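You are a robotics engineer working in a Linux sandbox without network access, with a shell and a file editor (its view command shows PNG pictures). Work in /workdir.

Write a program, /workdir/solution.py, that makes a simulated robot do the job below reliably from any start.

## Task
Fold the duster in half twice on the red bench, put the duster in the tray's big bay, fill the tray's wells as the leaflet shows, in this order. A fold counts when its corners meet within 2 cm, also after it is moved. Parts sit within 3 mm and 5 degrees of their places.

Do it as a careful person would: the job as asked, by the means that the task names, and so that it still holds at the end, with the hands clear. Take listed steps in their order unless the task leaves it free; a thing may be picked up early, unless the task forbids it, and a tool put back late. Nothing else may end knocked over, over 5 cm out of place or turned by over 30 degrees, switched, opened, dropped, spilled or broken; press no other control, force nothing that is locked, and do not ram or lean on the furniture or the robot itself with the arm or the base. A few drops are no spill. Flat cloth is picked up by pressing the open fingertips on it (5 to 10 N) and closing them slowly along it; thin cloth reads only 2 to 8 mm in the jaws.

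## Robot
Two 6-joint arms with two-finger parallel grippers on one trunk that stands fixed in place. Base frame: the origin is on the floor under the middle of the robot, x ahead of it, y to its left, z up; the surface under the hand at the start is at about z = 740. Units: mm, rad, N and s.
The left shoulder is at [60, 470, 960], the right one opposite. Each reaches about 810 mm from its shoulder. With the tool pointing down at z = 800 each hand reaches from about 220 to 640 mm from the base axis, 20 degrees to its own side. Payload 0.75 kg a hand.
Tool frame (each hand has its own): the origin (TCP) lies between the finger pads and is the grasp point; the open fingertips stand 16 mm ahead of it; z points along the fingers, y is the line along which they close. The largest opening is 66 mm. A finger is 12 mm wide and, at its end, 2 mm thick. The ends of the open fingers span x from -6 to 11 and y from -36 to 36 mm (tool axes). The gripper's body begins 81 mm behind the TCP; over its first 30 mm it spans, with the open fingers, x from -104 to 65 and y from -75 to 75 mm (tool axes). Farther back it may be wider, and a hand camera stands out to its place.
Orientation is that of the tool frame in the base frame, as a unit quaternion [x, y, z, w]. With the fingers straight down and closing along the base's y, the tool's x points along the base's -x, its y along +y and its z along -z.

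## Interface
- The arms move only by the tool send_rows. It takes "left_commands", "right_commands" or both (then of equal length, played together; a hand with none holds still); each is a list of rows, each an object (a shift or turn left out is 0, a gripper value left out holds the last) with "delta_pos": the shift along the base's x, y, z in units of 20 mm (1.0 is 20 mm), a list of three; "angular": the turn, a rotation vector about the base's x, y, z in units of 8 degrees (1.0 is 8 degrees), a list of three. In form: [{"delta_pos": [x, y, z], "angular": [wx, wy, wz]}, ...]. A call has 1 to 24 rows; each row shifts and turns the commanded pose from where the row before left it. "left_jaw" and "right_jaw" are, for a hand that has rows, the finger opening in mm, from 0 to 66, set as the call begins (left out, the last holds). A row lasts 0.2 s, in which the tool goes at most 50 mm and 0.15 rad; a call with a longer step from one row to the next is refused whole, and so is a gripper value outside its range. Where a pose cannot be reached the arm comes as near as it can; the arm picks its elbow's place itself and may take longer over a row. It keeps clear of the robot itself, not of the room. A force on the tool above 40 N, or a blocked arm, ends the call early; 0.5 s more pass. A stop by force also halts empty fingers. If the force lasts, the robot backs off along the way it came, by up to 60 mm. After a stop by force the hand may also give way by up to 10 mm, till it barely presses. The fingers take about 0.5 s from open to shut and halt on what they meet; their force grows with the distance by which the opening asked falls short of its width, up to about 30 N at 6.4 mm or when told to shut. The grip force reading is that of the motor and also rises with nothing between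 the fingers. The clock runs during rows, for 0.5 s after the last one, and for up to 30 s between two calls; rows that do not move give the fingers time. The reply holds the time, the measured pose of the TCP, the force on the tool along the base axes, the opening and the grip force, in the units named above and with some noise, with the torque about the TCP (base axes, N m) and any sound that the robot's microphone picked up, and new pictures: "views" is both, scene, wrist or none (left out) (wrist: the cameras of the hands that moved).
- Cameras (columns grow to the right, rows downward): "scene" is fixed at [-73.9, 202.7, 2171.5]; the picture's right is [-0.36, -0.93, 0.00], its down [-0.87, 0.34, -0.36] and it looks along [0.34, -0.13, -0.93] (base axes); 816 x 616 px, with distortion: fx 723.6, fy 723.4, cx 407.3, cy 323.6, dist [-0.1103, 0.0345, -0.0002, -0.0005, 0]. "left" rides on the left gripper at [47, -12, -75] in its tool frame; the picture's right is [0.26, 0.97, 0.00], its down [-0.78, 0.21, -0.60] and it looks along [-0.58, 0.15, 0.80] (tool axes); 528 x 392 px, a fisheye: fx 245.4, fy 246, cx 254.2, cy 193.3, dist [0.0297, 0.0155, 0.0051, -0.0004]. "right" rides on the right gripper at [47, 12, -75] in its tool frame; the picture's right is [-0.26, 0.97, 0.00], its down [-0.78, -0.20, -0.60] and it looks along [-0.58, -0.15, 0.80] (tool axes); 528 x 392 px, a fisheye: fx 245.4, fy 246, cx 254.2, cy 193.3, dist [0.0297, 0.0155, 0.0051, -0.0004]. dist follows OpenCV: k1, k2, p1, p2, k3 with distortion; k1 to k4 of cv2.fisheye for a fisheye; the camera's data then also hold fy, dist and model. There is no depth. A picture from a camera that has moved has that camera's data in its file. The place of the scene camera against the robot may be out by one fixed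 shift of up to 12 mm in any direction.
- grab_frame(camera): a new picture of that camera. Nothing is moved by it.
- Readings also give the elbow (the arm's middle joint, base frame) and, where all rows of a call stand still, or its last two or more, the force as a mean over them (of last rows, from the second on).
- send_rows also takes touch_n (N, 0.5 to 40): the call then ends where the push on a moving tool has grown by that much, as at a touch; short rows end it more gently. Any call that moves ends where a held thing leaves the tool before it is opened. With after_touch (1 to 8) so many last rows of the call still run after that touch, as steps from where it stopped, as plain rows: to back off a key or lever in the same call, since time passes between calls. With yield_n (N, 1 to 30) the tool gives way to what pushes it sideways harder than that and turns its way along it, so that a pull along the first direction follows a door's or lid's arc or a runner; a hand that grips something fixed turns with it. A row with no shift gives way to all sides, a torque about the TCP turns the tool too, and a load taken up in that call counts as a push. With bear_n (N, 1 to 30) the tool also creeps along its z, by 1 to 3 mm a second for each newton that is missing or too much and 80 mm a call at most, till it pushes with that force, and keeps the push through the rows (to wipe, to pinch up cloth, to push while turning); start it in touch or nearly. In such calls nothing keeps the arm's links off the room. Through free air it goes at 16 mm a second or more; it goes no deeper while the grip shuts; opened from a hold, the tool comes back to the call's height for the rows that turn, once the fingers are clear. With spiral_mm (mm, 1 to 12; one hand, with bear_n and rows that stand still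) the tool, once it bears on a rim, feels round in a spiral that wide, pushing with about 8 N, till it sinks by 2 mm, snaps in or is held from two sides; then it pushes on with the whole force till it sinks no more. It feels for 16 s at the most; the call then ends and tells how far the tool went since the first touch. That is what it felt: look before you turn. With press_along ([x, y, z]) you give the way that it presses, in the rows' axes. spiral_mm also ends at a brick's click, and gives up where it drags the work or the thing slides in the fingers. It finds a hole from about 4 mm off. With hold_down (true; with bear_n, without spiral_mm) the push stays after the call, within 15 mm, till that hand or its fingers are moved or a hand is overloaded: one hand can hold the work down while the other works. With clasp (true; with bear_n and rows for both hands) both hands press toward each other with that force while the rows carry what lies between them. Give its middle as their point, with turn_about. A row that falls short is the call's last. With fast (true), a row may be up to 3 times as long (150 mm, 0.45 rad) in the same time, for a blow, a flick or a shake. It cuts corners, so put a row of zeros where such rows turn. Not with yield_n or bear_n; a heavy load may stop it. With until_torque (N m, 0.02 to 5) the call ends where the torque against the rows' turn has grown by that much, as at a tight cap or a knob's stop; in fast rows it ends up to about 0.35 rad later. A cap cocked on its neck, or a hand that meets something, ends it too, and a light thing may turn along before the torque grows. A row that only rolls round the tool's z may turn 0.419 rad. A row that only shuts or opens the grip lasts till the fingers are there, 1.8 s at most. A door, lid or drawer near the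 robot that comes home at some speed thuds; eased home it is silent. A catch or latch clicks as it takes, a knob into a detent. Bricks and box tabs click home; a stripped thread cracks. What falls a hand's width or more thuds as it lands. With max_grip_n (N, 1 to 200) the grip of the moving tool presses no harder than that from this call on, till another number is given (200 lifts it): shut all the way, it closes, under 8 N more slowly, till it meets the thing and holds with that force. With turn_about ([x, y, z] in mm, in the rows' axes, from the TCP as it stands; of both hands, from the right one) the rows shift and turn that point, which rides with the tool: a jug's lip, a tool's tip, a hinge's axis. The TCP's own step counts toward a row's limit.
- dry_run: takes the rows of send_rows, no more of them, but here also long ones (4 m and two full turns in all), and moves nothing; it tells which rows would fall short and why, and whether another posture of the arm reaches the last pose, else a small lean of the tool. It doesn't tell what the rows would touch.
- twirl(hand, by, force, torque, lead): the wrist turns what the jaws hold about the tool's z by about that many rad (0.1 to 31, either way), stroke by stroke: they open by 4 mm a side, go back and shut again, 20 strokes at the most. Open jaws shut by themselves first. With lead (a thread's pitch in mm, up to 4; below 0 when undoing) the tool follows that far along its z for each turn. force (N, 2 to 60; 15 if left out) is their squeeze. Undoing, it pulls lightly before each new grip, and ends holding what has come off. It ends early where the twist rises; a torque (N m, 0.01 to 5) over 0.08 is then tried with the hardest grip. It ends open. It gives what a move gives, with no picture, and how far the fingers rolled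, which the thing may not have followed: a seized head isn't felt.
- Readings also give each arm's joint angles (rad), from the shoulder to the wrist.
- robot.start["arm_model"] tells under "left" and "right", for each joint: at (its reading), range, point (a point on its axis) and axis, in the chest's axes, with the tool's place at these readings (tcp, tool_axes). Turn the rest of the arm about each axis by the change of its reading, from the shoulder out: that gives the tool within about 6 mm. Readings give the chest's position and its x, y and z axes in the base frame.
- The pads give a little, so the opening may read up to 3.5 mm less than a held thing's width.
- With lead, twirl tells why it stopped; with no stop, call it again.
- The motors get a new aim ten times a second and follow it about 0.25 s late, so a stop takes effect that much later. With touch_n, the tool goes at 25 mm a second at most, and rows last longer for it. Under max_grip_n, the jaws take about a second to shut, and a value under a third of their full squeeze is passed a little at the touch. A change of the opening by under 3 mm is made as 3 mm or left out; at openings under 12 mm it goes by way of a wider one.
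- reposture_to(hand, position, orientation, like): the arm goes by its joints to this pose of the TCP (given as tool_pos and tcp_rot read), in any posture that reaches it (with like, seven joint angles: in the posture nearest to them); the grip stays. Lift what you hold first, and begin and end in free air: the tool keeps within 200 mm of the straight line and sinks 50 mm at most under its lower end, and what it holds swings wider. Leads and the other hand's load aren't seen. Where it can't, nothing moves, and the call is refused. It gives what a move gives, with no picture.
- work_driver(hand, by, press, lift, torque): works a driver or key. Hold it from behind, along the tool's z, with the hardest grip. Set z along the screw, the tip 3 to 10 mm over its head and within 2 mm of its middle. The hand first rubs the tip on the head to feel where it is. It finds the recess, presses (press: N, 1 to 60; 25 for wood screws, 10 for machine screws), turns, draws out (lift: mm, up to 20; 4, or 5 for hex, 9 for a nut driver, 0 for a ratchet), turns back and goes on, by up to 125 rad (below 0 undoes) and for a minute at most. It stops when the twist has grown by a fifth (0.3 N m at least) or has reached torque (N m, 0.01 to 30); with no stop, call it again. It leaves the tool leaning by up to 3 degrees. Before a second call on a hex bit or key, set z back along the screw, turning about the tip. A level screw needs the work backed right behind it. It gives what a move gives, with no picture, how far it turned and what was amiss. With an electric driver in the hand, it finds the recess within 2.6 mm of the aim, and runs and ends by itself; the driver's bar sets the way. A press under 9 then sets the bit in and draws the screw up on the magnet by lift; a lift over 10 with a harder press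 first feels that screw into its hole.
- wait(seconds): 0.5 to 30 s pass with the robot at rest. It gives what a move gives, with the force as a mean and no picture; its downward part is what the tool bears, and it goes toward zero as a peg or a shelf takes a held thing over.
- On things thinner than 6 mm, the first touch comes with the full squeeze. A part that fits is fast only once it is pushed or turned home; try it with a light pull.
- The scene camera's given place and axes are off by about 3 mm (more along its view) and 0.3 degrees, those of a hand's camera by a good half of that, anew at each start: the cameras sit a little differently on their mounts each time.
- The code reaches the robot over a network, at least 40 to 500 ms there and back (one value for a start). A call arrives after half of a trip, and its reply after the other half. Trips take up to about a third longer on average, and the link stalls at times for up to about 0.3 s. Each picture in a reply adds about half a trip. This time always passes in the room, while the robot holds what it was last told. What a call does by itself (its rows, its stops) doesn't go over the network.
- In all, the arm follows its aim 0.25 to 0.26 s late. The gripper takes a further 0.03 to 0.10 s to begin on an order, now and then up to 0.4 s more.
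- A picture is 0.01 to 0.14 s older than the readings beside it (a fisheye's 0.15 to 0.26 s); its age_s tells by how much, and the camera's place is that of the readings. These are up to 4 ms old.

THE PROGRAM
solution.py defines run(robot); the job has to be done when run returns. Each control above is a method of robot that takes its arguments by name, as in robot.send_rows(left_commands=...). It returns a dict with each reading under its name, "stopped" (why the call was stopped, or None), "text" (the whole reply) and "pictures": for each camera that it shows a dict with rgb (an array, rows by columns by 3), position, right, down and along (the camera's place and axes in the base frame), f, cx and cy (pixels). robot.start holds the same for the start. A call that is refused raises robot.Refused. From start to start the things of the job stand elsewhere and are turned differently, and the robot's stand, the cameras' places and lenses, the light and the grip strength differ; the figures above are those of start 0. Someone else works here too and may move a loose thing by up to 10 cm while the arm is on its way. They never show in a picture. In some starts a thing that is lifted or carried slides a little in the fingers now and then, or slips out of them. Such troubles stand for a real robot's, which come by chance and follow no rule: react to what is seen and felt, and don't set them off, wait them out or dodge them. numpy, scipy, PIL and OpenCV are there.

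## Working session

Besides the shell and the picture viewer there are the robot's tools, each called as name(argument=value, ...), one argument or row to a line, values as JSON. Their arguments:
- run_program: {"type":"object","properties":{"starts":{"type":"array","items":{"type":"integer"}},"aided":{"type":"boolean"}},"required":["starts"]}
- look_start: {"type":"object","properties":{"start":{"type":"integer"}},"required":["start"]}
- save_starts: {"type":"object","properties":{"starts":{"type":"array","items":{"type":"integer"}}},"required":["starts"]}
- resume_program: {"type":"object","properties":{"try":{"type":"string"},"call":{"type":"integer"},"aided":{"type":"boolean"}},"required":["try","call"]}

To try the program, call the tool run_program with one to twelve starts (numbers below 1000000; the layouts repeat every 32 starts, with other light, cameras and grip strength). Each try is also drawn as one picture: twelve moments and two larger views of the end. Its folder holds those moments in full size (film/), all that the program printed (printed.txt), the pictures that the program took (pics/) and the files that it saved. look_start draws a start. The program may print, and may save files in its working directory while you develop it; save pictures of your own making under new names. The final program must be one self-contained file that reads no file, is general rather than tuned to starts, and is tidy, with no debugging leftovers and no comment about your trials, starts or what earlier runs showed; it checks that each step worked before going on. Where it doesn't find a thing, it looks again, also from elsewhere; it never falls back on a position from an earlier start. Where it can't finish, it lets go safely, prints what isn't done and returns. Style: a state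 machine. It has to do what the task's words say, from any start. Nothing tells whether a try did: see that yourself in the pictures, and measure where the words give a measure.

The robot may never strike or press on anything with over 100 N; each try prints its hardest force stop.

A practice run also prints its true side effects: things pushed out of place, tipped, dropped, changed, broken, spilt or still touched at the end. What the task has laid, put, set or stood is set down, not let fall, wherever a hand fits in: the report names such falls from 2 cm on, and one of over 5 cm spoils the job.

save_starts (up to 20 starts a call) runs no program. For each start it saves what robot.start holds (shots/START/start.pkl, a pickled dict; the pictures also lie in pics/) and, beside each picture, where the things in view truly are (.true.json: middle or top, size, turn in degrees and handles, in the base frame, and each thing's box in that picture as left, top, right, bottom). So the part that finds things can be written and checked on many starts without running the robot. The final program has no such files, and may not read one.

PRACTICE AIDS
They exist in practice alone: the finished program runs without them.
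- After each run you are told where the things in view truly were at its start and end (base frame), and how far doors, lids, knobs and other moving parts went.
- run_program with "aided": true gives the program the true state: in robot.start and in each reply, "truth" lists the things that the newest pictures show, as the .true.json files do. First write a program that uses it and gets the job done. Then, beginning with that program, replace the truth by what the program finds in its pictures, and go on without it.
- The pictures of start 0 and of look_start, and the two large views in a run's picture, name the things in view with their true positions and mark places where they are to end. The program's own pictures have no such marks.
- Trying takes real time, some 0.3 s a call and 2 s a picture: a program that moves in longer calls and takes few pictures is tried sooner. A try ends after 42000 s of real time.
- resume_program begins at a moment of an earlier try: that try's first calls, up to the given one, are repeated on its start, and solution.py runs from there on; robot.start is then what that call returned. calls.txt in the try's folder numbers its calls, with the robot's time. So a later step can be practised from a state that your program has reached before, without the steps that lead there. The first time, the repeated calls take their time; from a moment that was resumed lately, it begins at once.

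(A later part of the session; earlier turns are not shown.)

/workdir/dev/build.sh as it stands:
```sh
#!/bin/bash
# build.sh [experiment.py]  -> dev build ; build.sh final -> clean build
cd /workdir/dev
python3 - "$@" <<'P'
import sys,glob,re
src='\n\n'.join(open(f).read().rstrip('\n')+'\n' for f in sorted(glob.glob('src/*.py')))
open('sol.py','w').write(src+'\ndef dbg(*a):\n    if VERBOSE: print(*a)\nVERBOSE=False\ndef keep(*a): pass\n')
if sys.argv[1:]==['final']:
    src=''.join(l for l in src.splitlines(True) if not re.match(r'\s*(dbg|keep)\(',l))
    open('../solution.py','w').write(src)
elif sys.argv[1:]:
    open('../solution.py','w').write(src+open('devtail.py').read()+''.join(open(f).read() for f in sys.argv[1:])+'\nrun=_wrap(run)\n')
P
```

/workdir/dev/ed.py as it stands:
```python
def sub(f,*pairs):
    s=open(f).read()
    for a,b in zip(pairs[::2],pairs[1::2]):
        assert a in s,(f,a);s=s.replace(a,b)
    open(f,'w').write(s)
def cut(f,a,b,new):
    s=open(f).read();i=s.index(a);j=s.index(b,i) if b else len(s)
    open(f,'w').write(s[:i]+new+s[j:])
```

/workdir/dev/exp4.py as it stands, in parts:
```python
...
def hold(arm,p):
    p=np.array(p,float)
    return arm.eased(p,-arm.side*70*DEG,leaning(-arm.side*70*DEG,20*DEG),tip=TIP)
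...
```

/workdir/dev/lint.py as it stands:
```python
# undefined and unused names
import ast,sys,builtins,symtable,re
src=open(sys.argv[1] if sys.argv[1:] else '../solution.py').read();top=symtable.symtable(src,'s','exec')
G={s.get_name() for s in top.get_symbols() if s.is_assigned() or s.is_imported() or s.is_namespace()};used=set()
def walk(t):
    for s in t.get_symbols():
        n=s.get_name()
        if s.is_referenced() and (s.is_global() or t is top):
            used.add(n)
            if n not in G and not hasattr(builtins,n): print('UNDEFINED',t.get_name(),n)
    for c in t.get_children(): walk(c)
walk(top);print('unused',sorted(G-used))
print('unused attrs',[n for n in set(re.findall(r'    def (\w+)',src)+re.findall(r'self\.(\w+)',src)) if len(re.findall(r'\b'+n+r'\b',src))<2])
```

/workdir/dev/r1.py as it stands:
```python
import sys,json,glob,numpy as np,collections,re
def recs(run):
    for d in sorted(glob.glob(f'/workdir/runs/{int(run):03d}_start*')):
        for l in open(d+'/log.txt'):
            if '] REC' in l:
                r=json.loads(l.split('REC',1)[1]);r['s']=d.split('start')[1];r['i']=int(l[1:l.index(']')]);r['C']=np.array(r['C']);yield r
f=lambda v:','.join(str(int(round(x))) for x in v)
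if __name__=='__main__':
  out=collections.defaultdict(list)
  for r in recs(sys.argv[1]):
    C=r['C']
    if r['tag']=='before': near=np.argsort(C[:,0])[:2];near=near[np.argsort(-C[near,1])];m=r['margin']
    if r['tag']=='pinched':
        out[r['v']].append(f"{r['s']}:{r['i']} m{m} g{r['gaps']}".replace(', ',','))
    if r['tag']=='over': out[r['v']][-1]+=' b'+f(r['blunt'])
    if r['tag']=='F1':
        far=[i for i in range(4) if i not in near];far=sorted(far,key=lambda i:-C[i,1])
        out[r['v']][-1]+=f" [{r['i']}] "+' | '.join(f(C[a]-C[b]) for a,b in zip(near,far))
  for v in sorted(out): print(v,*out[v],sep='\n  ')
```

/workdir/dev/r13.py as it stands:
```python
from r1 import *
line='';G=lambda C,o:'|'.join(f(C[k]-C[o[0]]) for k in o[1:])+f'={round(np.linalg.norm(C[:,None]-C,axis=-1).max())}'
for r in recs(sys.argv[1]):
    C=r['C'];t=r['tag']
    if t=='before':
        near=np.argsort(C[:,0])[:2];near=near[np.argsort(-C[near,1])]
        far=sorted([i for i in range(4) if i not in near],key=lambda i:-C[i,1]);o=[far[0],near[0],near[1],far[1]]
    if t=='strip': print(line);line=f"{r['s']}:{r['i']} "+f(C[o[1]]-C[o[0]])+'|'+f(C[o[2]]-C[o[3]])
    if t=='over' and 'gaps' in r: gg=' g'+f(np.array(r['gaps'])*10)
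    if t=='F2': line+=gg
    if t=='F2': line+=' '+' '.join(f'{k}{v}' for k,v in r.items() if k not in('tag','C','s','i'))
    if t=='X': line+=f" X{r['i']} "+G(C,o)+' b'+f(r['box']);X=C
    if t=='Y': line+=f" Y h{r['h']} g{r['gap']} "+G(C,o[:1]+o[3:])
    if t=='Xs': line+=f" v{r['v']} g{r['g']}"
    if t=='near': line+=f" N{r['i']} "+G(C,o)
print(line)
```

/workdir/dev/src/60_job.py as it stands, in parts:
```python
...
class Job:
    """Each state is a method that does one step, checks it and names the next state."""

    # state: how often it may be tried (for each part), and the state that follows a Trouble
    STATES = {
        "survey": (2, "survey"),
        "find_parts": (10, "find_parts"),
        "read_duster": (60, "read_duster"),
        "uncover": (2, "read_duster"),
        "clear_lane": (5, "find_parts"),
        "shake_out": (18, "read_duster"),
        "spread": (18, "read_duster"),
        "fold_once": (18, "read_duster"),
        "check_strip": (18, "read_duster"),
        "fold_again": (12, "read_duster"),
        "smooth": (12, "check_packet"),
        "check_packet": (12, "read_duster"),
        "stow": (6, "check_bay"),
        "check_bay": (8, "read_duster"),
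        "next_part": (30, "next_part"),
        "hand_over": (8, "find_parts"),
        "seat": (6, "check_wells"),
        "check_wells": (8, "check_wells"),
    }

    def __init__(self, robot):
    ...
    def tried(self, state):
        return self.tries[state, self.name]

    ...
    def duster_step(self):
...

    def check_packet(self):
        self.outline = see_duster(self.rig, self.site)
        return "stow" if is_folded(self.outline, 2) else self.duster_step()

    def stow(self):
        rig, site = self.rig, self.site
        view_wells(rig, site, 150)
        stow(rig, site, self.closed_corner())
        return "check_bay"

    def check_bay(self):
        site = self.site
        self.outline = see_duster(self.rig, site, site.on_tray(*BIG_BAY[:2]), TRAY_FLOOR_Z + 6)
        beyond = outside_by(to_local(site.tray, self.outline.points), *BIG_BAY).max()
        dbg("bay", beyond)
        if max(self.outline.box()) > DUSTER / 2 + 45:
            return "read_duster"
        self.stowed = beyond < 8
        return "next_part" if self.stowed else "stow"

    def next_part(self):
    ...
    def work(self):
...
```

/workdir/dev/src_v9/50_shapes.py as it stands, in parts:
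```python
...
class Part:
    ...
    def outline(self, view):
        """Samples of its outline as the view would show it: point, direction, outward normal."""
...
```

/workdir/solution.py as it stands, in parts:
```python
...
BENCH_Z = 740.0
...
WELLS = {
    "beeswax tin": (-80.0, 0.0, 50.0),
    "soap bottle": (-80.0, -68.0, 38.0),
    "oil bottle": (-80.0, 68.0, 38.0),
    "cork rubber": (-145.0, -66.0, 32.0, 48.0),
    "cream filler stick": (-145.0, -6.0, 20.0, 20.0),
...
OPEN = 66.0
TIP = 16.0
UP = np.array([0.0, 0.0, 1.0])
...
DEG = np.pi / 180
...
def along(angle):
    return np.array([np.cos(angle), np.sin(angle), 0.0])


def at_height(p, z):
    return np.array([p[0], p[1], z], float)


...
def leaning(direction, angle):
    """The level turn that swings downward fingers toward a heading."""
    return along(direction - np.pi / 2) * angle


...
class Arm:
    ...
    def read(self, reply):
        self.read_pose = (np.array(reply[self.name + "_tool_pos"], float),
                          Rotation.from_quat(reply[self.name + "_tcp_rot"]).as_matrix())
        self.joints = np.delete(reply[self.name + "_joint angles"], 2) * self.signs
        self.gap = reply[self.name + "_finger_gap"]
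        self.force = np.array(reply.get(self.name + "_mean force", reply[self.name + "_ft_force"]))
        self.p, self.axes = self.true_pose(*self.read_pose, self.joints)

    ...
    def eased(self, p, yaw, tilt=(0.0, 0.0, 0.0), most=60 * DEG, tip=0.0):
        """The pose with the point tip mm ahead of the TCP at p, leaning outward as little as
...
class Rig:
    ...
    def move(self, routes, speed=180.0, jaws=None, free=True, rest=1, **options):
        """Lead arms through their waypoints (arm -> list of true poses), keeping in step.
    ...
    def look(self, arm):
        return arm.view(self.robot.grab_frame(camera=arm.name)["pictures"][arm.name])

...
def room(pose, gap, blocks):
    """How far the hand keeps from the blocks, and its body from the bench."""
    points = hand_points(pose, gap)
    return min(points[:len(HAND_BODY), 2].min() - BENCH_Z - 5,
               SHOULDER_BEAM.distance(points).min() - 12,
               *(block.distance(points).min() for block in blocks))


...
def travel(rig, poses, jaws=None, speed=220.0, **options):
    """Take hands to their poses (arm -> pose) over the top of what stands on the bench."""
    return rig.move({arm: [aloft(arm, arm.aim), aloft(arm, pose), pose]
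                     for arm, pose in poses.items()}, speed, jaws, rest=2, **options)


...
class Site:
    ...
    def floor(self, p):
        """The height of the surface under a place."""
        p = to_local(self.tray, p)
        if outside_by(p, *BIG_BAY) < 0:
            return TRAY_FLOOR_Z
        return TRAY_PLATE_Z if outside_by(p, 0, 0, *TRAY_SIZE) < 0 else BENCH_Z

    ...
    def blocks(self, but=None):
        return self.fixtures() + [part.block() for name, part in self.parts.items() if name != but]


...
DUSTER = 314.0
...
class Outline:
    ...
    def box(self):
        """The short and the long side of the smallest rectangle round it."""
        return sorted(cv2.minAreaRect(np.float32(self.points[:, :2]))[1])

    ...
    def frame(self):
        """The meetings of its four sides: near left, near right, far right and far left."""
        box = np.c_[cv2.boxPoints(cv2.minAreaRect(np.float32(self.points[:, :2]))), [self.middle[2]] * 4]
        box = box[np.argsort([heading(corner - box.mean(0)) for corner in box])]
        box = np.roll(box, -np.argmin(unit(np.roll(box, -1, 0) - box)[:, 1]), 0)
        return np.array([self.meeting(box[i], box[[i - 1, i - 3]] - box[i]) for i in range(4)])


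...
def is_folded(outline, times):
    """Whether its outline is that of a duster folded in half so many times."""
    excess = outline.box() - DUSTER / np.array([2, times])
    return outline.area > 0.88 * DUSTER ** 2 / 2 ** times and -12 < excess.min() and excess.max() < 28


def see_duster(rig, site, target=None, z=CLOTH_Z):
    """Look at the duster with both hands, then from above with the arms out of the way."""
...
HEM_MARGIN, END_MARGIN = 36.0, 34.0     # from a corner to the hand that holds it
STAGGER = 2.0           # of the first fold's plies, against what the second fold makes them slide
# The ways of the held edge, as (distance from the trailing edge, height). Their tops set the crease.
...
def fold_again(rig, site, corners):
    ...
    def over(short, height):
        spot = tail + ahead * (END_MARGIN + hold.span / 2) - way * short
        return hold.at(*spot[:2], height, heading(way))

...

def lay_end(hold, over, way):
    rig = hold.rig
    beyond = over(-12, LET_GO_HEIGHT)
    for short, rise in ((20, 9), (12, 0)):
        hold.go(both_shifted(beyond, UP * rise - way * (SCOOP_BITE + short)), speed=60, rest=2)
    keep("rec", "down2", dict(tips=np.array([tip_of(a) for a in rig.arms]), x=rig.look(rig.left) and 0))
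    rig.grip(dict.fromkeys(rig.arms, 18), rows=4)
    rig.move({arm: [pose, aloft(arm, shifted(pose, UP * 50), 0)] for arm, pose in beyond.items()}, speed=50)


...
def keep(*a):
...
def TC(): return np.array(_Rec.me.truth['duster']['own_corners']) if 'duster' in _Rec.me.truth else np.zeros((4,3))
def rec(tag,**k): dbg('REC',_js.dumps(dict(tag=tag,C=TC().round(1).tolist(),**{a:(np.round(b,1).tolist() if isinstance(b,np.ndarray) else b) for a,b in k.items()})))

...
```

```bash
cd /workdir/dev; cp -r src src_v10; cat > e2.py <<'P'
from ed import *
sub('45_fold','''spot = tail + ahead * (END_MARGIN + hold.span / 2) - way * short''','''spot = tail + ahead * (END_MARGIN - END_SAG + hold.span / 2) - way * short''',
'''STAGGER = 2.0 ''','''END_SAG = 5.0           # how much of its margin a held end loses by hanging in a curve
STAGGER = 2.0 ''',
'''def lay_end(hold, over, way):
''','''def lay_end(hold, over, way):
    """Bring the held end low and draw the loosened jaws off it, which unrolls what they gathered."""
''')
cut('60_job','''    def check_packet(self):''','''    def stow(self):''','''    def check_packet(self):
        """Plies that miss each other make the packet longer than half the duster."""
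        self.outline = see_duster(self.rig, self.site)
        if not is_folded(self.outline, 2):
            return self.duster_step()
        excess = max(self.outline.box()) - DUSTER / 2
        return "stow" if excess < 9 + self.tried("check_packet") / 2 else "shake_out"

''')
sub('60_job','''        if max(self.outline.box()) > DUSTER / 2 + 45:
            return "read_duster"
        self.stowed = beyond < 8
        return "next_part" if self.stowed else "stow"
''','''        if site.floor(self.outline.middle) == BENCH_Z:
            return "check_packet"
        self.stowed = beyond < 8 and is_folded(self.outline, 2)
        return "next_part" if self.stowed else "shake_out"
''',
'"read_duster": (60,','"read_duster": (120,','"shake_out": (18,','"shake_out": (30,','"spread": (18,','"spread": (70,','"fold_once": (18,','"fold_once": (40,','"check_strip": (18,','"check_strip": (40,','"fold_again": (12,','"fold_again": (20,','"smooth": (12,','"smooth": (20,','"check_packet": (12,','"check_packet": (20,','"stow": (6,','"stow": (8,')
P
cat ed.py; python3 e2.py; sed -n '/def check_packet/,/def next_part/p' src/60_job.py; grep -n "keep(" src/55_parts.py src/50_shapes.py
cat > exp35.py <<'P'

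def peek(g,site,arm,o,tag,**k):
    F=o.frame();z=site.floor(o.middle);first=1;c=at_height(F[0],z)
    for a,yaw,t,off,h,n in ((0,-45,0,along(-45*DEG)*12,36,3),(3,-45,30,along(-45*DEG)*-20,26,2),(1,-90,35,along(0)*15+along(np.pi/2)*35,22,1)):
        q=arm.eased(c+off+UP*h,yaw*DEG,leaning(yaw*DEG,t*DEG),tip=TIP,most=20*DEG)
        if q and room(q,OPEN,site.blocks())>5:
            (travel(g,{arm:q},jaws={arm:OPEN}) if first else g.move({arm:[q]},rest=3));first=0
            for j in range(n): g.look(arm);keep('peek',F,TC(),tag,a+10*j)
    rec(tag,F=F,box=np.array(o.box()),**k)
    travel(g,{arm:arm.rest})
class Job3(Job):
    def smooth(s):
        rec('F2',p=1)
        return Job.smooth(s)
    def check_packet(s):
        r=Job.check_packet(s)
        if is_folded(s.outline,2): peek(s.rig,s.site,s.rig.left,s.outline,'X')
        return r
    def check_bay(s):
        r=Job.check_bay(s);rec('near',box=np.array(s.outline.box()));return r
    def read_duster(s): return 'done' if s.rig.robot.tt>1800 else Job.read_duster(s)
def run(robot):
    Job3(robot).work();rec('END')
    for n in WELLS: keep('off',n,'END')
P
./build.sh exp35.py; python3 -c "import ast;ast.parse(open('/workdir/solution.py').read())"
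```

```text
def sub(f,*pairs):
    s=open(f).read()
    for a,b in zip(pairs[::2],pairs[1::2]):
        assert a in s,(f,a);s=s.replace(a,b)
    open(f,'w').write(s)
def cut(f,a,b,new):
    s=open(f).read();i=s.index(a);j=s.index(b,i) if b else len(s)
    open(f,'w').write(s[:i]+new+s[j:])
    def check_packet(self):
        self.outline = see_duster(self.rig, self.site)
        return "stow" if is_folded(self.outline, 2) else self.duster_step()

    def stow(self):
        rig, site = self.rig, self.site
        view_wells(rig, site, 150)
        stow(rig, site, self.closed_corner())
        return "check_bay"

    def check_bay(self):
        site = self.site
        self.outline = see_duster(self.rig, site, site.on_tray(*BIG_BAY[:2]), TRAY_FLOOR_Z + 6)
        beyond = outside_by(to_local(site.tray, self.outline.points), *BIG_BAY).max()
        dbg("bay", beyond)
        if max(self.outline.box()) > DUSTER / 2 + 45:
            return "read_duster"
        self.stowed = beyond < 8
        return "next_part" if self.stowed else "stow"

    def next_part(self):
src/55_parts.py:318:        keep("off", name, held.carried(view.tool).middle - seated(site, name).middle - UP * rise)
src/55_parts.py:328:        keep("off", name, held.carried((arm.p, arm.axes)).middle - goal.middle - UP * rise)
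src/55_parts.py:342:    keep("part", name)Traceback (most recent call last):
  File "/workdir/dev/e2.py", line 2, in <module>
    sub('45_fold','''spot = tail + ahead * (END_MARGIN + hold.span / 2) - way * short''','''spot = tail + ahead * (END_MARGIN - END_SAG + hold.span / 2) - way * short''',
    ~~~^^^^^^^^^^^^^^^^^^^^^^^^^^^^^^^^^^^^^^^^^^^^^^^^^^^^^^^^^^^^^^^^^^^^^^^^^^^^^^^^^^^^^^^^^^^^^^^^^^^^^^^^^^^^^^^^^^^^^^^^^^^^^^^^^^^^^^^^^^^^^^^^^^^^^^^^^^^^^^^^^^^
    '''STAGGER = 2.0 ''','''END_SAG = 5.0           # how much of its margin a held end loses by hanging in a curve
    ^^^^^^^^^^^^^^^^^^^^^^^^^^^^^^^^^^^^^^^^^^^^^^^^^^^^^^^^^^^^^^^^^^^^^^^^^^^^^^^^^^^^^^^^^^^^^^^^^^^^^^^^^^^^^^^
    ...<3 lines>...
        """Bring the held end low and draw the loosened jaws off it, which unrolls what they gathered."""
        ^^^^^^^^^^^^^^^^^^^^^^^^^^^^^^^^^^^^^^^^^^^^^^^^^^^^^^^^^^^^^^^^^^^^^^^^^^^^^^^^^^^^^^^^^^^^^^^^^
    ''')
    ^^^^
  File "/workdir/dev/ed.py", line 2, in sub
    s=open(f).read()
      ~~~~^^^
FileNotFoundError: [Errno 2] No such file or directory: '45_fold'
```

```bash
cd /workdir/dev; cat > ed.py <<'P'
def _p(f): return f if '.' in f else f'/workdir/dev/src/{f}.py'
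def sub(f,*pairs):
    f=_p(f);s=open(f).read()
    for a,b in zip(pairs[::2],pairs[1::2]):
        assert a in s,(f,a);s=s.replace(a,b)
    open(f,'w').write(s)
def cut(f,a,b,new):
    f=_p(f);s=open(f).read();i=s.index(a);j=s.index(b,i) if b else len(s)
    open(f,'w').write(s[:i]+new+s[j:])
P
python3 e2.py; ./build.sh exp35.py; grep -n "END_SAG\|excess" /workdir/solution.py; python3 lint.py | head
```

```text
1163:    excess = outline.box() - DUSTER / np.array([2, times])
1164:    return outline.area > 0.88 * DUSTER ** 2 / 2 ** times and -12 < excess.min() and excess.max() < 28
1613:END_SAG = 5.0           # how much of its margin a held end loses by hanging in a curve
1685:        spot = tail + ahead * (END_MARGIN - END_SAG + hold.span / 2) - way * short
2640:        excess = max(self.outline.box()) - DUSTER / 2
2641:        return "stow" if excess < 9 + self.tried("check_packet") / 2 else "shake_out"
unused ['_b64', '_time', '_zl', 'lattice', 'restore']
unused attrs ['__getattr__']
```

run_program(
  starts=[166,167,168,169,170,171,172,173,174,175,176,177],
  aided=true,
)

```text
start 166: the program ran to its end; ended at 1924 s after 945 calls; force stops 0; side effects: none; picture: runs/058_start166/film.png
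truly, at the start (base frame, mm): duster middle [509.0, -80.0, 757.0], its own corners [[474.0, 30.0, 741.0], [503.0, -67.0, 741.0], [572.0, -231.0, 741.0], [477.0, -55.0, 748.0]], 26% lying open; red bench top [590.0, -100.0, 740.0], turned -90.0 degrees; tray's big bay top [531.0, -405.0, 748.0], turned -90.0 degrees; oil bottle middle [541.0, 347.0, 785.0], turned 70.0 degrees; beeswax tin middle [394.0, 71.0, 758.0], turned 31.0 degrees; soap bottle middle [561.0, 267.0, 785.0], turned -111.0 degrees; black filler stick middle [503.0, 169.0, 768.0], turned -102.0 degrees; red filler stick middle [323.0, 51.0, 768.0], turned 113.0 degrees; cream filler stick middle [348.0, 201.0, 768.0], turned 115.0 degrees; cork rubber middle [352.0, 289.0, 765.0], turned -64.0 degrees; wooden kit tray middle [468.0, -405.0, 756.0], turned -90.0 degrees
truly, at the end (base frame, mm): duster middle [507.0, 55.0, 745.0], its own corners [[679.0, 157.0, 756.0], [623.0, -72.0, 740.0], [331.0, -60.0, 743.0], [461.0, 90.0, 741.0]], 70% lying open; red bench top [590.0, -100.0, 740.0], turned -90.0 degrees; tray's big bay top [531.0, -405.0, 748.0], turned -90.0 degrees; oil bottle middle [541.0, 347.0, 785.0], turned 70.0 degrees; beeswax tin middle [579.0, 460.0, 758.0], turned 80.0 degrees; soap bottle middle [617.0, 380.0, 785.0], turned -92.0 degrees; black filler stick middle [496.0, 459.0, 768.0], turned -93.0 degrees; red filler stick middle [436.0, 380.0, 768.0], turned 164.0 degrees; cream filler stick middle [355.0, 380.0, 768.0], turned 163.0 degrees; cork rubber middle [354.0, 460.0, 765.0], turned -1.0 degrees; wooden kit tray middle [468.0, -405.0, 756.0], turned -90.0 degrees

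start 167: the program ran to its end; ended at 1934 s after 948 calls; force stops 0; side effects: none; picture: runs/058_start167/film.png
truly, at the start (base frame, mm): duster middle [546.0, -59.0, 755.0], its own corners [[518.0, 62.0, 741.0], [527.0, -48.0, 741.0], [599.0, -209.0, 741.0], [496.0, -30.0, 741.0]], 28% lying open; red bench top [590.0, -100.0, 740.0], turned -90.0 degrees; tray's big bay top [531.0, -405.0, 748.0], turned -90.0 degrees; oil bottle middle [466.0, 359.0, 785.0], turned -125.0 degrees; beeswax tin middle [400.0, 249.0, 758.0], turned 131.0 degrees; soap bottle middle [343.0, 121.0, 785.0], turned -89.0 degrees; black filler stick middle [297.0, 83.0, 768.0], turned -37.0 degrees; red filler stick middle [578.0, 194.0, 768.0], turned -107.0 degrees; cream filler stick middle [284.0, 295.0, 768.0], turned -112.0 degrees; cork rubber middle [652.0, 320.0, 765.0], turned -153.0 degrees; wooden kit tray middle [468.0, -405.0, 756.0], turned -90.0 degrees
truly, at the end (base frame, mm): duster middle [373.0, 30.0, 744.0], its own corners [[306.0, 103.0, 741.0], [307.0, 96.0, 743.0], [312.0, 106.0, 754.0], [295.0, 80.0, 769.0]], 26% lying open; red bench top [590.0, -100.0, 740.0], turned -90.0 degrees; tray's big bay top [531.0, -405.0, 748.0], turned -90.0 degrees; oil bottle middle [466.0, 359.0, 785.0], turned -125.0 degrees; beeswax tin middle [376.0, 338.0, 758.0], turned 137.0 degrees; soap bottle middle [398.0, 439.0, 785.0], turned -44.0 degrees; black filler stick middle [296.0, 379.0, 768.0], turned 68.0 degrees; red filler stick middle [579.0, 458.0, 768.0], turned -93.0 degrees; cream filler stick middle [318.0, 460.0, 768.0], turned -92.0 degrees; cork rubber middle [652.0, 320.0, 765.0], turned -153.0 degrees; wooden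 kit tray middle [468.0, -405.0, 756.0], turned -90.0 degrees

start 168: the program ran to its end; ended at 1857 s after 916 calls; force stops 0; side effects: none; picture: runs/058_start168/film.png
truly, at the start (base frame, mm): duster middle [464.0, -52.0, 754.0], its own corners [[415.0, 53.0, 741.0], [449.0, -40.0, 741.0], [539.0, -192.0, 741.0], [389.0, -39.0, 741.0]], 30% lying open; red bench top [590.0, -50.0, 740.0], turned -90.0 degrees; tray's big bay top [531.0, -355.0, 748.0], turned -90.0 degrees; oil bottle middle [400.0, 338.0, 785.0], turned 55.0 degrees; beeswax tin middle [608.0, 210.0, 758.0], turned 46.0 degrees; soap bottle middle [370.0, 473.0, 785.0], turned 122.0 degrees; black filler stick middle [321.0, 300.0, 768.0], turned 111.0 degrees; red filler stick middle [473.0, 304.0, 768.0], turned 1.0 degrees; cream filler stick middle [670.0, 167.0, 768.0], turned 5.0 degrees; cork rubber middle [379.0, 192.0, 765.0], turned -99.0 degrees; wooden kit tray middle [468.0, -355.0, 756.0], turned -90.0 degrees
truly, at the end (base frame, mm): duster middle [502.0, 54.0, 743.0], its own corners [[350.0, -101.0, 744.0], [371.0, 213.0, 741.0], [583.0, 197.0, 779.0], [588.0, -83.0, 752.0]], 80% lying open; red bench top [590.0, -50.0, 740.0], turned -90.0 degrees; tray's big bay top [531.0, -355.0, 748.0], turned -90.0 degrees; oil bottle middle [400.0, 338.0, 785.0], turned 55.0 degrees; beeswax tin middle [618.0, 338.0, 758.0], turned 64.0 degrees; soap bottle middle [370.0, 473.0, 785.0], turned 122.0 degrees; black filler stick middle [314.0, 398.0, 768.0], turned 74.0 degrees; red filler stick middle [476.0, 458.0, 768.0], turned -1.0 degrees; cream filler stick middle [681.0, 458.0, 768.0], turned -1.0 degrees; cork rubber middle [455.0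, 539.0, 765.0], turned -100.0 degrees; wooden kit tray middle [468.0, -355.0, 756.0], turned -90.0 degrees

start 169: the program ran to its end; ended at 1812 s after 893 calls; force stops 0; side effects: none; picture: runs/058_start169/film.png
truly, at the start (base frame, mm): duster middle [566.0, -36.0, 757.0], its own corners [[491.0, 70.0, 743.0], [550.0, 9.0, 741.0], [670.0, -139.0, 741.0], [524.0, -24.0, 776.0]], 21% lying open; red bench top [690.0, -50.0, 740.0], turned -90.0 degrees; tray's big bay top [631.0, -355.0, 748.0], turned -90.0 degrees; oil bottle middle [477.0, 84.0, 785.0], turned -81.0 degrees; beeswax tin middle [706.0, 173.0, 758.0], turned -22.0 degrees; soap bottle middle [541.0, 240.0, 785.0], turned 150.0 degrees; black filler stick middle [568.0, 92.0, 768.0], turned -81.0 degrees; red filler stick middle [491.0, 404.0, 768.0], turned -154.0 degrees; cream filler stick middle [693.0, 356.0, 768.0], turned 36.0 degrees; cork rubber middle [588.0, 355.0, 765.0], turned -76.0 degrees; wooden kit tray middle [568.0, -355.0, 756.0], turned -90.0 degrees
truly, at the end (base frame, mm): duster middle [628.0, -368.0, 752.0], its own corners [[544.0, -304.0, 754.0], [552.0, -311.0, 752.0], [542.0, -303.0, 761.0], [556.0, -308.0, 772.0]], 25% lying open; red bench top [690.0, -50.0, 740.0], turned -90.0 degrees; tray's big bay top [631.0, -355.0, 748.0], turned -90.0 degrees; oil bottle middle [487.0, -288.0, 793.0], turned -97.0 degrees; beeswax tin middle [489.0, -354.0, 766.0], turned -79.0 degrees; soap bottle middle [488.0, -422.0, 793.0], turned 127.0 degrees; black filler stick middle [423.0, -275.0, 776.0], turned -180.0 degrees; red filler stick middle [422.0, -317.0, 776.0], turned 90.0 degrees; cream filler stick middle [422.0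, -361.0, 776.0], turned -91.0 degrees; cork rubber middle [423.0, -420.0, 773.0], turned -90.0 degrees; wooden kit tray middle [568.0, -355.0, 756.0], turned -90.0 degrees

start 170: the program ran to its end; ended at 1832 s after 732 calls; force stops 0; side effects: none; picture: runs/058_start170/film.png
truly, at the start (base frame, mm): duster middle [499.0, 65.0, 754.0], its own corners [[417.0, 141.0, 741.0], [467.0, 45.0, 741.0], [614.0, -48.0, 741.0], [439.0, 87.0, 763.0]], 28% lying open; red bench top [590.0, 0.0, 740.0], turned -90.0 degrees; tray's big bay top [531.0, -305.0, 748.0], turned -90.0 degrees; oil bottle middle [690.0, 176.0, 785.0], turned 150.0 degrees; beeswax tin middle [459.0, 516.0, 758.0], turned 24.0 degrees; soap bottle middle [603.0, 442.0, 785.0], turned 71.0 degrees; black filler stick middle [543.0, 288.0, 768.0], turned -166.0 degrees; red filler stick middle [363.0, 277.0, 768.0], turned 127.0 degrees; cream filler stick middle [579.0, 365.0, 768.0], turned 99.0 degrees; cork rubber middle [664.0, 379.0, 765.0], turned -111.0 degrees; wooden kit tray middle [468.0, -305.0, 756.0], turned -90.0 degrees
truly, at the end (base frame, mm): duster middle [481.0, 61.0, 743.0], its own corners [[343.0, -106.0, 742.0], [346.0, 183.0, 763.0], [627.0, 223.0, 741.0], [615.0, -81.0, 745.0]], 90% lying open; red bench top [590.0, 0.0, 740.0], turned -90.0 degrees; tray's big bay top [531.0, -305.0, 748.0], turned -90.0 degrees; oil bottle middle [682.0, 275.0, 785.0], turned 154.0 degrees; beeswax tin middle [459.0, 516.0, 758.0], turned 24.0 degrees; soap bottle middle [603.0, 442.0, 785.0], turned 71.0 degrees; black filler stick middle [516.0, 438.0, 768.0], turned 177.0 degrees; red filler stick middle [356.0, 458.0, 768.0], turned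 177.0 degrees; cream filler stick middle [579.0, 365.0, 768.0], turned 99.0 degrees; cork rubber middle [664.0, 379.0, 765.0], turned -111.0 degrees; wooden kit tray middle [468.0, -305.0, 756.0], turned -90.0 degrees

start 171: the program ran to its end; ended at 1383 s after 747 calls; force stops 0; side effects: none; picture: runs/058_start171/film.png
truly, at the start (base frame, mm): duster middle [461.0, -91.0, 758.0], its own corners [[450.0, 31.0, 741.0], [466.0, -70.0, 740.0], [528.0, -226.0, 741.0], [384.0, -91.0, 741.0]], 29% lying open; red bench top [590.0, -100.0, 740.0], turned -90.0 degrees; tray's big bay top [531.0, -405.0, 748.0], turned -90.0 degrees; oil bottle middle [527.0, 159.0, 785.0], turned -33.0 degrees; beeswax tin middle [344.0, 168.0, 758.0], turned 42.0 degrees; soap bottle middle [449.0, 376.0, 785.0], turned -34.0 degrees; black filler stick middle [666.0, 164.0, 768.0], turned 91.0 degrees; red filler stick middle [337.0, 232.0, 768.0], turned -103.0 degrees; cream filler stick middle [663.0, 209.0, 768.0], turned 154.0 degrees; cork rubber middle [398.0, 271.0, 765.0], turned 41.0 degrees; wooden kit tray middle [468.0, -405.0, 756.0], turned -90.0 degrees
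truly, at the end (base frame, mm): duster middle [519.0, -412.0, 751.0], its own corners [[444.0, -338.0, 752.0], [445.0, -336.0, 752.0], [440.0, -338.0, 760.0], [446.0, -346.0, 768.0]], 26% lying open; red bench top [590.0, -100.0, 740.0], turned -90.0 degrees; tray's big bay top [531.0, -405.0, 748.0], turned -90.0 degrees; oil bottle middle [388.0, -337.0, 793.0], turned -56.0 degrees; beeswax tin middle [389.0, -405.0, 766.0], turned 119.0 degrees; soap bottle middle [388.0, -473.0, 793.0], turned -81.0 degrees; black filler stick middle [322.0, -325.0, 776.0], turned 0.0 degrees; red filler stick middle [323.0, -368.0, 776.0], turned -180.0 degrees; cream filler stick middle [322.0, -411.0, 776.0], turned 89.0 degrees; cork rubber middle [324.0, -471.0, 773.0], turned -90.0 degrees; wooden kit tray middle [468.0, -405.0, 756.0], turned -90.0 degrees

start 172: the program ran to its end; ended at 1927 s after 1104 calls; force stops 0; side effects: none; picture: runs/058_start172/film.png
truly, at the start (base frame, mm): duster middle [470.0, -4.0, 755.0], its own corners [[437.0, 109.0, 741.0], [472.0, 14.0, 740.0], [531.0, -150.0, 741.0], [388.0, 0.0, 740.0]], 27% lying open; red bench top [590.0, 0.0, 740.0], turned -90.0 degrees; tray's big bay top [531.0, -305.0, 748.0], turned -90.0 degrees; oil bottle middle [346.0, 223.0, 785.0], turned 162.0 degrees; beeswax tin middle [572.0, 203.0, 758.0], turned 105.0 degrees; soap bottle middle [645.0, 260.0, 785.0], turned 106.0 degrees; black filler stick middle [409.0, 304.0, 768.0], turned 166.0 degrees; red filler stick middle [400.0, 238.0, 768.0], turned 155.0 degrees; cream filler stick middle [473.0, 355.0, 768.0], turned -91.0 degrees; cork rubber middle [543.0, 469.0, 765.0], turned 151.0 degrees; wooden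 kit tray middle [468.0, -305.0, 756.0], turned -90.0 degrees
truly, at the end (base frame, mm): duster middle [518.0, -317.0, 751.0], its own corners [[436.0, -261.0, 769.0], [439.0, -255.0, 750.0], [434.0, -252.0, 751.0], [434.0, -250.0, 752.0]], 26% lying open; red bench top [590.0, 0.0, 740.0], turned -90.0 degrees; tray's big bay top [531.0, -305.0, 748.0], turned -90.0 degrees; oil bottle middle [388.0, -238.0, 793.0], turned 140.0 degrees; beeswax tin middle [388.0, -306.0, 766.0], turned 74.0 degrees; soap bottle middle [388.0, -373.0, 793.0], turned 66.0 degrees; black filler stick middle [322.0, -225.0, 776.0], turned 90.0 degrees; red filler stick middle [323.0, -268.0, 776.0], turned -180.0 degrees; cream filler stick middle [323.0, -311.0, 776.0], turned 179.0 degrees; cork rubber middle [324.0, -371.0, 773.0], turned 90.0 degrees; wooden kit tray middle [468.0, -305.0, 756.0], turned -90.0 degrees

start 173: the program ran to its end; ended at 1013 s after 685 calls; force stops 1, the hardest at 54 N; side effects: none; picture: runs/058_start173/film.png
truly, at the start (base frame, mm): duster middle [554.0, -74.0, 752.0], its own corners [[519.0, 46.0, 743.0], [553.0, -48.0, 740.0], [617.0, -225.0, 741.0], [488.0, -77.0, 741.0]], 28% lying open; red bench top [590.0, -100.0, 740.0], turned -90.0 degrees; tray's big bay top [531.0, -405.0, 748.0], turned -90.0 degrees; oil bottle middle [626.0, 306.0, 785.0], turned 155.0 degrees; beeswax tin middle [334.0, 95.0, 758.0], turned 66.0 degrees; soap bottle middle [503.0, 103.0, 785.0], turned -113.0 degrees; black filler stick middle [556.0, 188.0, 768.0], turned 2.0 degrees; red filler stick middle [397.0, 130.0, 768.0], turned 45.0 degrees; cream filler stick middle [565.0, 376.0, 768.0], turned -165.0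 degrees; cork rubber middle [381.0, 378.0, 765.0], turned 2.0 degrees; wooden kit tray middle [468.0, -405.0, 756.0], turned -90.0 degrees
truly, at the end (base frame, mm): duster middle [528.0, -417.0, 751.0], its own corners [[448.0, -348.0, 749.0], [450.0, -354.0, 760.0], [445.0, -347.0, 756.0], [449.0, -348.0, 750.0]], 26% lying open; red bench top [590.0, -100.0, 740.0], turned -90.0 degrees; tray's big bay top [531.0, -405.0, 748.0], turned -90.0 degrees; oil bottle middle [388.0, -337.0, 793.0], turned 112.0 degrees; beeswax tin middle [389.0, -405.0, 766.0], turned 79.0 degrees; soap bottle middle [389.0, -473.0, 793.0], turned -128.0 degrees; black filler stick middle [324.0, -326.0, 776.0], turned -90.0 degrees; red filler stick middle [324.0, -367.0, 776.0], turned 0.0 degrees; cream filler stick middle [323.0, -411.0, 776.0], turned 90.0 degrees; cork rubber middle [323.0, -471.0, 773.0], turned 90.0 degrees; wooden kit tray middle [468.0, -405.0, 756.0], turned -90.0 degrees

start 174: the program ran to its end; ended at 1891 s after 814 calls; force stops 0; side effects: none; picture: runs/058_start174/film.png
truly, at the start (base frame, mm): duster middle [515.0, -49.0, 753.0], its own corners [[457.0, 64.0, 741.0], [518.0, -9.0, 746.0], [634.0, -186.0, 741.0], [431.0, -58.0, 741.0]], 31% lying open; red bench top [590.0, -100.0, 740.0], turned -90.0 degrees; tray's big bay top [531.0, -405.0, 748.0], turned -90.0 degrees; oil bottle middle [456.0, 288.0, 785.0], turned -108.0 degrees; beeswax tin middle [553.0, 159.0, 758.0], turned -35.0 degrees; soap bottle middle [585.0, 289.0, 785.0], turned 151.0 degrees; black filler stick middle [312.0, 20.0, 768.0], turned 64.0 degrees; red filler stick middle [324.0, 274.0, 768.0], turned -66.0 degrees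; cream filler stick middle [384.0, 115.0, 768.0], turned -67.0 degrees; cork rubber middle [490.0, 398.0, 765.0], turned 55.0 degrees; wooden kit tray middle [468.0, -405.0, 756.0], turned -90.0 degrees
truly, at the end (base frame, mm): duster middle [594.0, 49.0, 753.0], its own corners [[514.0, 145.0, 741.0], [501.0, 126.0, 762.0], [594.0, -100.0, 745.0], [593.0, -99.0, 755.0]], 24% lying open; red bench top [590.0, -100.0, 740.0], turned -90.0 degrees; tray's big bay top [531.0, -405.0, 748.0], turned -90.0 degrees; oil bottle middle [419.0, 336.0, 785.0], turned -108.0 degrees; beeswax tin middle [600.0, 414.0, 758.0], turned -51.0 degrees; soap bottle middle [579.0, 335.0, 785.0], turned 157.0 degrees; black filler stick middle [319.0, 376.0, 768.0], turned 49.0 degrees; red filler stick middle [318.0, 457.0, 768.0], turned -25.0 degrees; cream filler stick middle [400.0, 456.0, 768.0], turned -3.0 degrees; cork rubber middle [490.0, 398.0, 765.0], turned 55.0 degrees; wooden kit tray middle [468.0, -405.0, 756.0], turned -90.0 degrees

start 175: the program ran to its end; ended at 1855 s after 883 calls; force stops 0; side effects: none; picture: runs/058_start175/film.png
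truly, at the start (base frame, mm): duster middle [456.0, 40.0, 757.0], its own corners [[419.0, 146.0, 741.0], [447.0, 49.0, 741.0], [510.0, -114.0, 741.0], [407.0, 86.0, 743.0]], 27% lying open; red bench top [590.0, 0.0, 740.0], turned -90.0 degrees; tray's big bay top [531.0, -305.0, 748.0], turned -90.0 degrees; oil bottle middle [726.0, 278.0, 785.0], turned 133.0 degrees; beeswax tin middle [312.0, 276.0, 758.0], turned 134.0 degrees; soap bottle middle [534.0, 452.0, 785.0], turned -15.0 degrees; black filler stick middle [645.0, 395.0, 768.0], turned -81.0 degrees; red filler stick middle [324.0, 357.0, 768.0], turned 19.0 degrees; cream filler stick middle [486.0, 330.0, 768.0], turned -73.0 degrees; cork rubber middle [452.0, 254.0, 765.0], turned -163.0 degrees; wooden kit tray middle [468.0, -305.0, 756.0], turned -90.0 degrees
truly, at the end (base frame, mm): duster middle [493.0, 19.0, 743.0], its own corners [[567.0, 177.0, 742.0], [567.0, -117.0, 750.0], [354.0, -145.0, 741.0], [339.0, 155.0, 741.0]], 81% lying open; red bench top [590.0, 0.0, 740.0], turned -90.0 degrees; tray's big bay top [531.0, -305.0, 748.0], turned -90.0 degrees; oil bottle middle [726.0, 278.0, 785.0], turned 133.0 degrees; beeswax tin middle [374.0, 440.0, 758.0], turned 156.0 degrees; soap bottle middle [534.0, 452.0, 785.0], turned -15.0 degrees; black filler stick middle [645.0, 395.0, 768.0], turned -81.0 degrees; red filler stick middle [324.0, 357.0, 768.0], turned 19.0 degrees; cream filler stick middle [486.0, 330.0, 768.0], turned -73.0 degrees; cork rubber middle [454.0, 460.0, 765.0], turned -91.0 degrees; wooden kit tray middle [468.0, -305.0, 756.0], turned -90.0 degrees

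start 176: the program ran to its end; ended at 992 s after 598 calls; force stops 0; side effects: none; picture: runs/058_start176/film.png
truly, at the start (base frame, mm): duster middle [525.0, 27.0, 756.0], its own corners [[452.0, 119.0, 741.0], [517.0, 39.0, 740.0], [660.0, -94.0, 741.0], [448.0, 34.0, 741.0]], 31% lying open; red bench top [590.0, 0.0, 740.0], turned -90.0 degrees; tray's big bay top [531.0, -305.0, 748.0], turned -90.0 degrees; oil bottle middle [406.0, 319.0, 785.0], turned 51.0 degrees; beeswax tin middle [569.0, 432.0, 758.0], turned -21.0 degrees; soap bottle middle [728.0, 327.0, 785.0], turned -93.0 degrees; black filler stick middle [396.0, 506.0, 768.0], turned 160.0 degrees; red filler stick middle [283.0, 247.0, 768.0], turned 100.0 degrees; cream filler stick middle [327.0, 408.0, 768.0], turned 51.0 degrees; cork rubber middle [520.0, 256.0, 765.0], turned -58.0 degrees; wooden kit tray middle [468.0, -305.0, 756.0], turned -90.0 degrees
truly, at the end (base frame, mm): duster middle [520.0, -316.0, 752.0], its own corners [[439.0, -249.0, 749.0], [443.0, -249.0, 750.0], [435.0, -249.0, 756.0], [438.0, -253.0, 765.0]], 25% lying open; red bench top [590.0, 0.0, 740.0], turned -90.0 degrees; tray's big bay top [531.0, -305.0, 748.0], turned -90.0 degrees; oil bottle middle [388.0, -236.0, 793.0], turned 14.0 degrees; beeswax tin middle [389.0, -305.0, 766.0], turned -78.0 degrees; soap bottle middle [387.0, -373.0, 793.0], turned -139.0 degrees; black filler stick middle [322.0, -225.0, 776.0], turned 90.0 degrees; red filler stick middle [322.0, -268.0, 776.0], turned 0.0 degrees; cream filler stick middle [323.0, -310.0, 776.0], turned 0.0 degrees; cork rubber middle [323.0, -371.0, 773.0], turned -90.0 degrees; wooden kit tray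 middle [468.0, -305.0, 756.0], turned -90.0 degrees

start 177: the program ran to its end; ended at 1737 s after 929 calls; force stops 0; side effects: none; picture: runs/058_start177/film.png
truly, at the start (base frame, mm): duster middle [503.0, -114.0, 754.0], its own corners [[458.0, -2.0, 741.0], [503.0, -95.0, 741.0], [600.0, -250.0, 741.0], [422.0, -106.0, 741.0]], 30% lying open; red bench top [590.0, -150.0, 740.0], turned -90.0 degrees; tray's big bay top [531.0, -455.0, 748.0], turned -90.0 degrees; oil bottle middle [652.0, 97.0, 785.0], turned -73.0 degrees; beeswax tin middle [569.0, 59.0, 758.0], turned 42.0 degrees; soap bottle middle [401.0, 235.0, 785.0], turned 127.0 degrees; black filler stick middle [321.0, 101.0, 768.0], turned -40.0 degrees; red filler stick middle [451.0, 358.0, 768.0], turned 53.0 degrees; cream filler stick middle [537.0, 229.0, 768.0], turned 13.0 degrees; cork rubber middle [293.0, 340.0, 765.0], turned -12.0 degrees; wooden kit tray middle [468.0, -455.0, 756.0], turned -90.0 degrees
truly, at the end (base frame, mm): duster middle [525.0, -463.0, 751.0], its own corners [[445.0, -392.0, 752.0], [444.0, -393.0, 749.0], [445.0, -398.0, 762.0], [448.0, -395.0, 763.0]], 25% lying open; red bench top [590.0, -150.0, 740.0], turned -90.0 degrees; tray's big bay top [531.0, -455.0, 748.0], turned -90.0 degrees; oil bottle middle [389.0, -387.0, 793.0], turned -102.0 degrees; beeswax tin middle [389.0, -455.0, 766.0], turned 21.0 degrees; soap bottle middle [389.0, -523.0, 793.0], turned 101.0 degrees; black filler stick middle [323.0, -376.0, 776.0], turned -90.0 degrees; red filler stick middle [323.0, -419.0, 776.0], turned 0.0 degrees; cream filler stick middle [324.0, -462.0, 776.0], turned -90.0 degrees; cork rubber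 middle [324.0, -521.0, 773.0], turned -90.0 degrees; wooden kit tray middle [468.0, -455.0, 756.0], turned -90.0 degrees
```

```bash
cd /workdir/dev; cat r12.py; python3 r12.py 058 | cut -c1-700; python3 r13.py 058 | cut -c1-160
```

```text
# state sequence
import sys,glob,re
ab=dict(survey='',find_parts='P',read_duster='',clear_lane='',shake_out='K',spread='s',fold_once='1',check_strip='',fold_again='2',smooth='w',check_packet='',stow='T',check_bay='',next_part='',hand_over='h',seat='S',check_wells='W',unfold='U')
import collections;tr=collections.Counter()
for d in sorted(glob.glob(f'/workdir/runs/{int(sys.argv[1]):03d}_start*')):
    o=''
    for l in open(d+'/log.txt'):
        w=l.split()
        if len(w)>2 and w[1]=='STATE': o+=ab.get(w[2],'?')+(f'({w[-1]}) ' if w[2]=='stow' else '')
        if len(w)>2 and w[1]=='UNFOLD' and w[2]!='-1': o+='u'+w[2]+'.'
        if len(w)>2 and w[1]=='PRINT': o+='!';tr[' '.join(w[2:])[:90]]+=1
    print(d.split('start')[1],o[:150])
for k,v in tr.most_common(): print(v,k)
166 PsK!sK!sK!sK!sKssKs12wK12wK!sK!sKsK!sK1!s1!sK!
167 PsK12wKsK!sKs!s1!sKsKsK1s12wK!sK12wK!!
168 PsK12!sssK!sK!sK!sKs12wT(1096) K!sKs1!s1!K1!s1!s!
169 P?PsK!sK1s!1!sK!sKs!ss12wT(1164) hShShShShShShSW!
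170 PsKsss!sK12wK!sKsK!sKsKsss1!K!!
171 PsK?PsKs12wT(805) hShShShShShShSW!
172 PsK!sKsK12wT(668) K!sK!sKs12wT(1224) hShShShS!WPShShShSW!
173 PsK12wT(454) hShShShShShShSW!
174 PsK12!sKs!s!ssK12wK12!s12wK!
175 PsKsK!sKs!s!sKs!s12!ssKsK12wKsKs12wKs!
176 PsK12wT(416) hShShShShShShSW!
177 PsKsK12wK!s!ssK12wT(1174) hShShShShShShSW!
8 fold_once: the duster's trailing hem did not lie flat
6 Not done: the duster is not folded and in the big bay; the beeswax tin is not in its well;
6 The kit is packed.
5 shake_out: the left hand can't get at the duster's corner
5 shake_out: the right hand can't get at the duster's corner
5 shake_out: the right hand does not hold the duster
4 spread: the left hand does not hold the duster
4 spread: the duster's edge is not where it should be
3 shake_out: the left hand does not hold the duster
3 shake_out: the duster could not be lifted
2 spread: the right hand does not hold the duster
2 fold_again: the duster's edge is not where it should be
1 shake_out: the duster is not where it was
1 shake_out: the duster trails no corner
1 shake_out: the duster could not be moved: stopped in row 13 (left hand): the arm was block
1 fold_again: the hands can't get at the duster's edges
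1 fold_once: the duster's edge is not where it should be
1 seat: the cork rubber does not go into its well
1 fold_again: the hands have no room to hold the duster there

166:425 -3,2,0|-5,7,-3 g20,17 p1 X476 -5,5,1|-17,2,7|-3,0,10=18 b163,172
166:563 15,7,16|-13,4,0 g27,20 p1 X617 15,15,4|25,45,4|40,34,14=54 b173,177
167:226 -1,1,13|-23,14,1 g23,27 p1 X296 -1,10,5|-15,-15,0|11,-16,15=30 b168,172
167:732 4,1,1|3,8,3 g23,20 p1 X784 11,10,1|-17,-21,17|-16,-29,9=48 b170,174
167:885 4,-17,13|10,12,9 g27,20 p1 X937 0,-10,2|8,1,12|-9,-16,23=29 b165,172
168:237 23,1,3|-5,5,0
168:503 -5,2,-2|-4,-2,8 g20,42 p1 X564 -8,5,1|-11,-7,4|-8,-10,13=19 b163,164 v1 g3.7 N589 10,5,-1|0,-12,-3|4,-30,-3=36
169:470 5,-3,1|-13,6,1 g20,22 p1 X523 9,-8,1|-2,-1,9|16,-2,20=26 b159,164 v1 g2.2 N546 9,-7,-2|-2,1,7|13,-4,18=23
170:325 5,8,-9|-10,5,-6 g21,39 p1 X389 11,14,-6|3,-6,-1|0,-2,4=22 b165,168
171:349 0,-3,2|-4,4,3 g27,20 p1 X402 -1,2,1|-7,-2,8|0,-4,17=17 b158,165 v1 g4.1 N425 1,2,0|-4,0,8|2,-8,16=19
172:292 7,1,6|2,4,0 g43,24 p1 X364 4,3,1|-3,0,11|-3,0,13=14 b160,164 v1 g4.3 N388 -27,4,0|-27,2,-13|-81,-15,-8=83
172:555 -5,4,4|-5,6,18 g24,29 p1 X617 -7,5,0|-6,8,1|-6,1,17=18 b161,163 v1 g4.9 N639 -5,3,1|-4,5,2|-3,-6,19=20
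173:227 -1,-2,4|-5,2,-1 g27,21 p1 X280 -2,-1,0|-3,1,7|4,-2,9=11 b162,162 v1 g2.5 N304 0,1,1|-3,1,7|2,-5,11=12
174:240 1,-2,2|-8,7,1
174:492 8,0,5|-9,11,5 g43,23 p1 X545 10,2,7|-12,-9,0|-5,-14,11=26 b164,170
174:630 -3,11,9|-3,-1,0
174:701 17,-16,20|-15,11,0 g23,17 p1 X759 11,12,0|-5,17,2|2,21,8=23 b165,169
175:353 0,-5,2|-11,14,-5
175:524 -2,1,7|-1,1,1 g21,73 p1 X593 -2,4,0|-1,30,1|-3,17,5=30 b164,176
175:750 9,-7,7|-11,4,2 g21,21 p1 X810 9,3,2|13,28,0|8,-49,7=77 b162,173
176:165 5,-3,4|-9,8,5 g49,24 p1 X219 4,-2,1|-5,-1,7|-2,-5,16=17 b163,164 v1 g2.1 N241 5,0,1|-4,0,7|-1,-4,16=17
177:283 12,-1,7|-4,10,3 g29,19 p1 X349 7,5,-1|-13,1,3|-9,-3,12=22 b162,172
177:513 2,-4,7|5,11,1 g22,26 p1 X571 1,0,3|6,0,12|-1,-2,10=13 b163,163 v1 g2.6 N594 1,1,3|4,-2,14|1,-5,13=15
```

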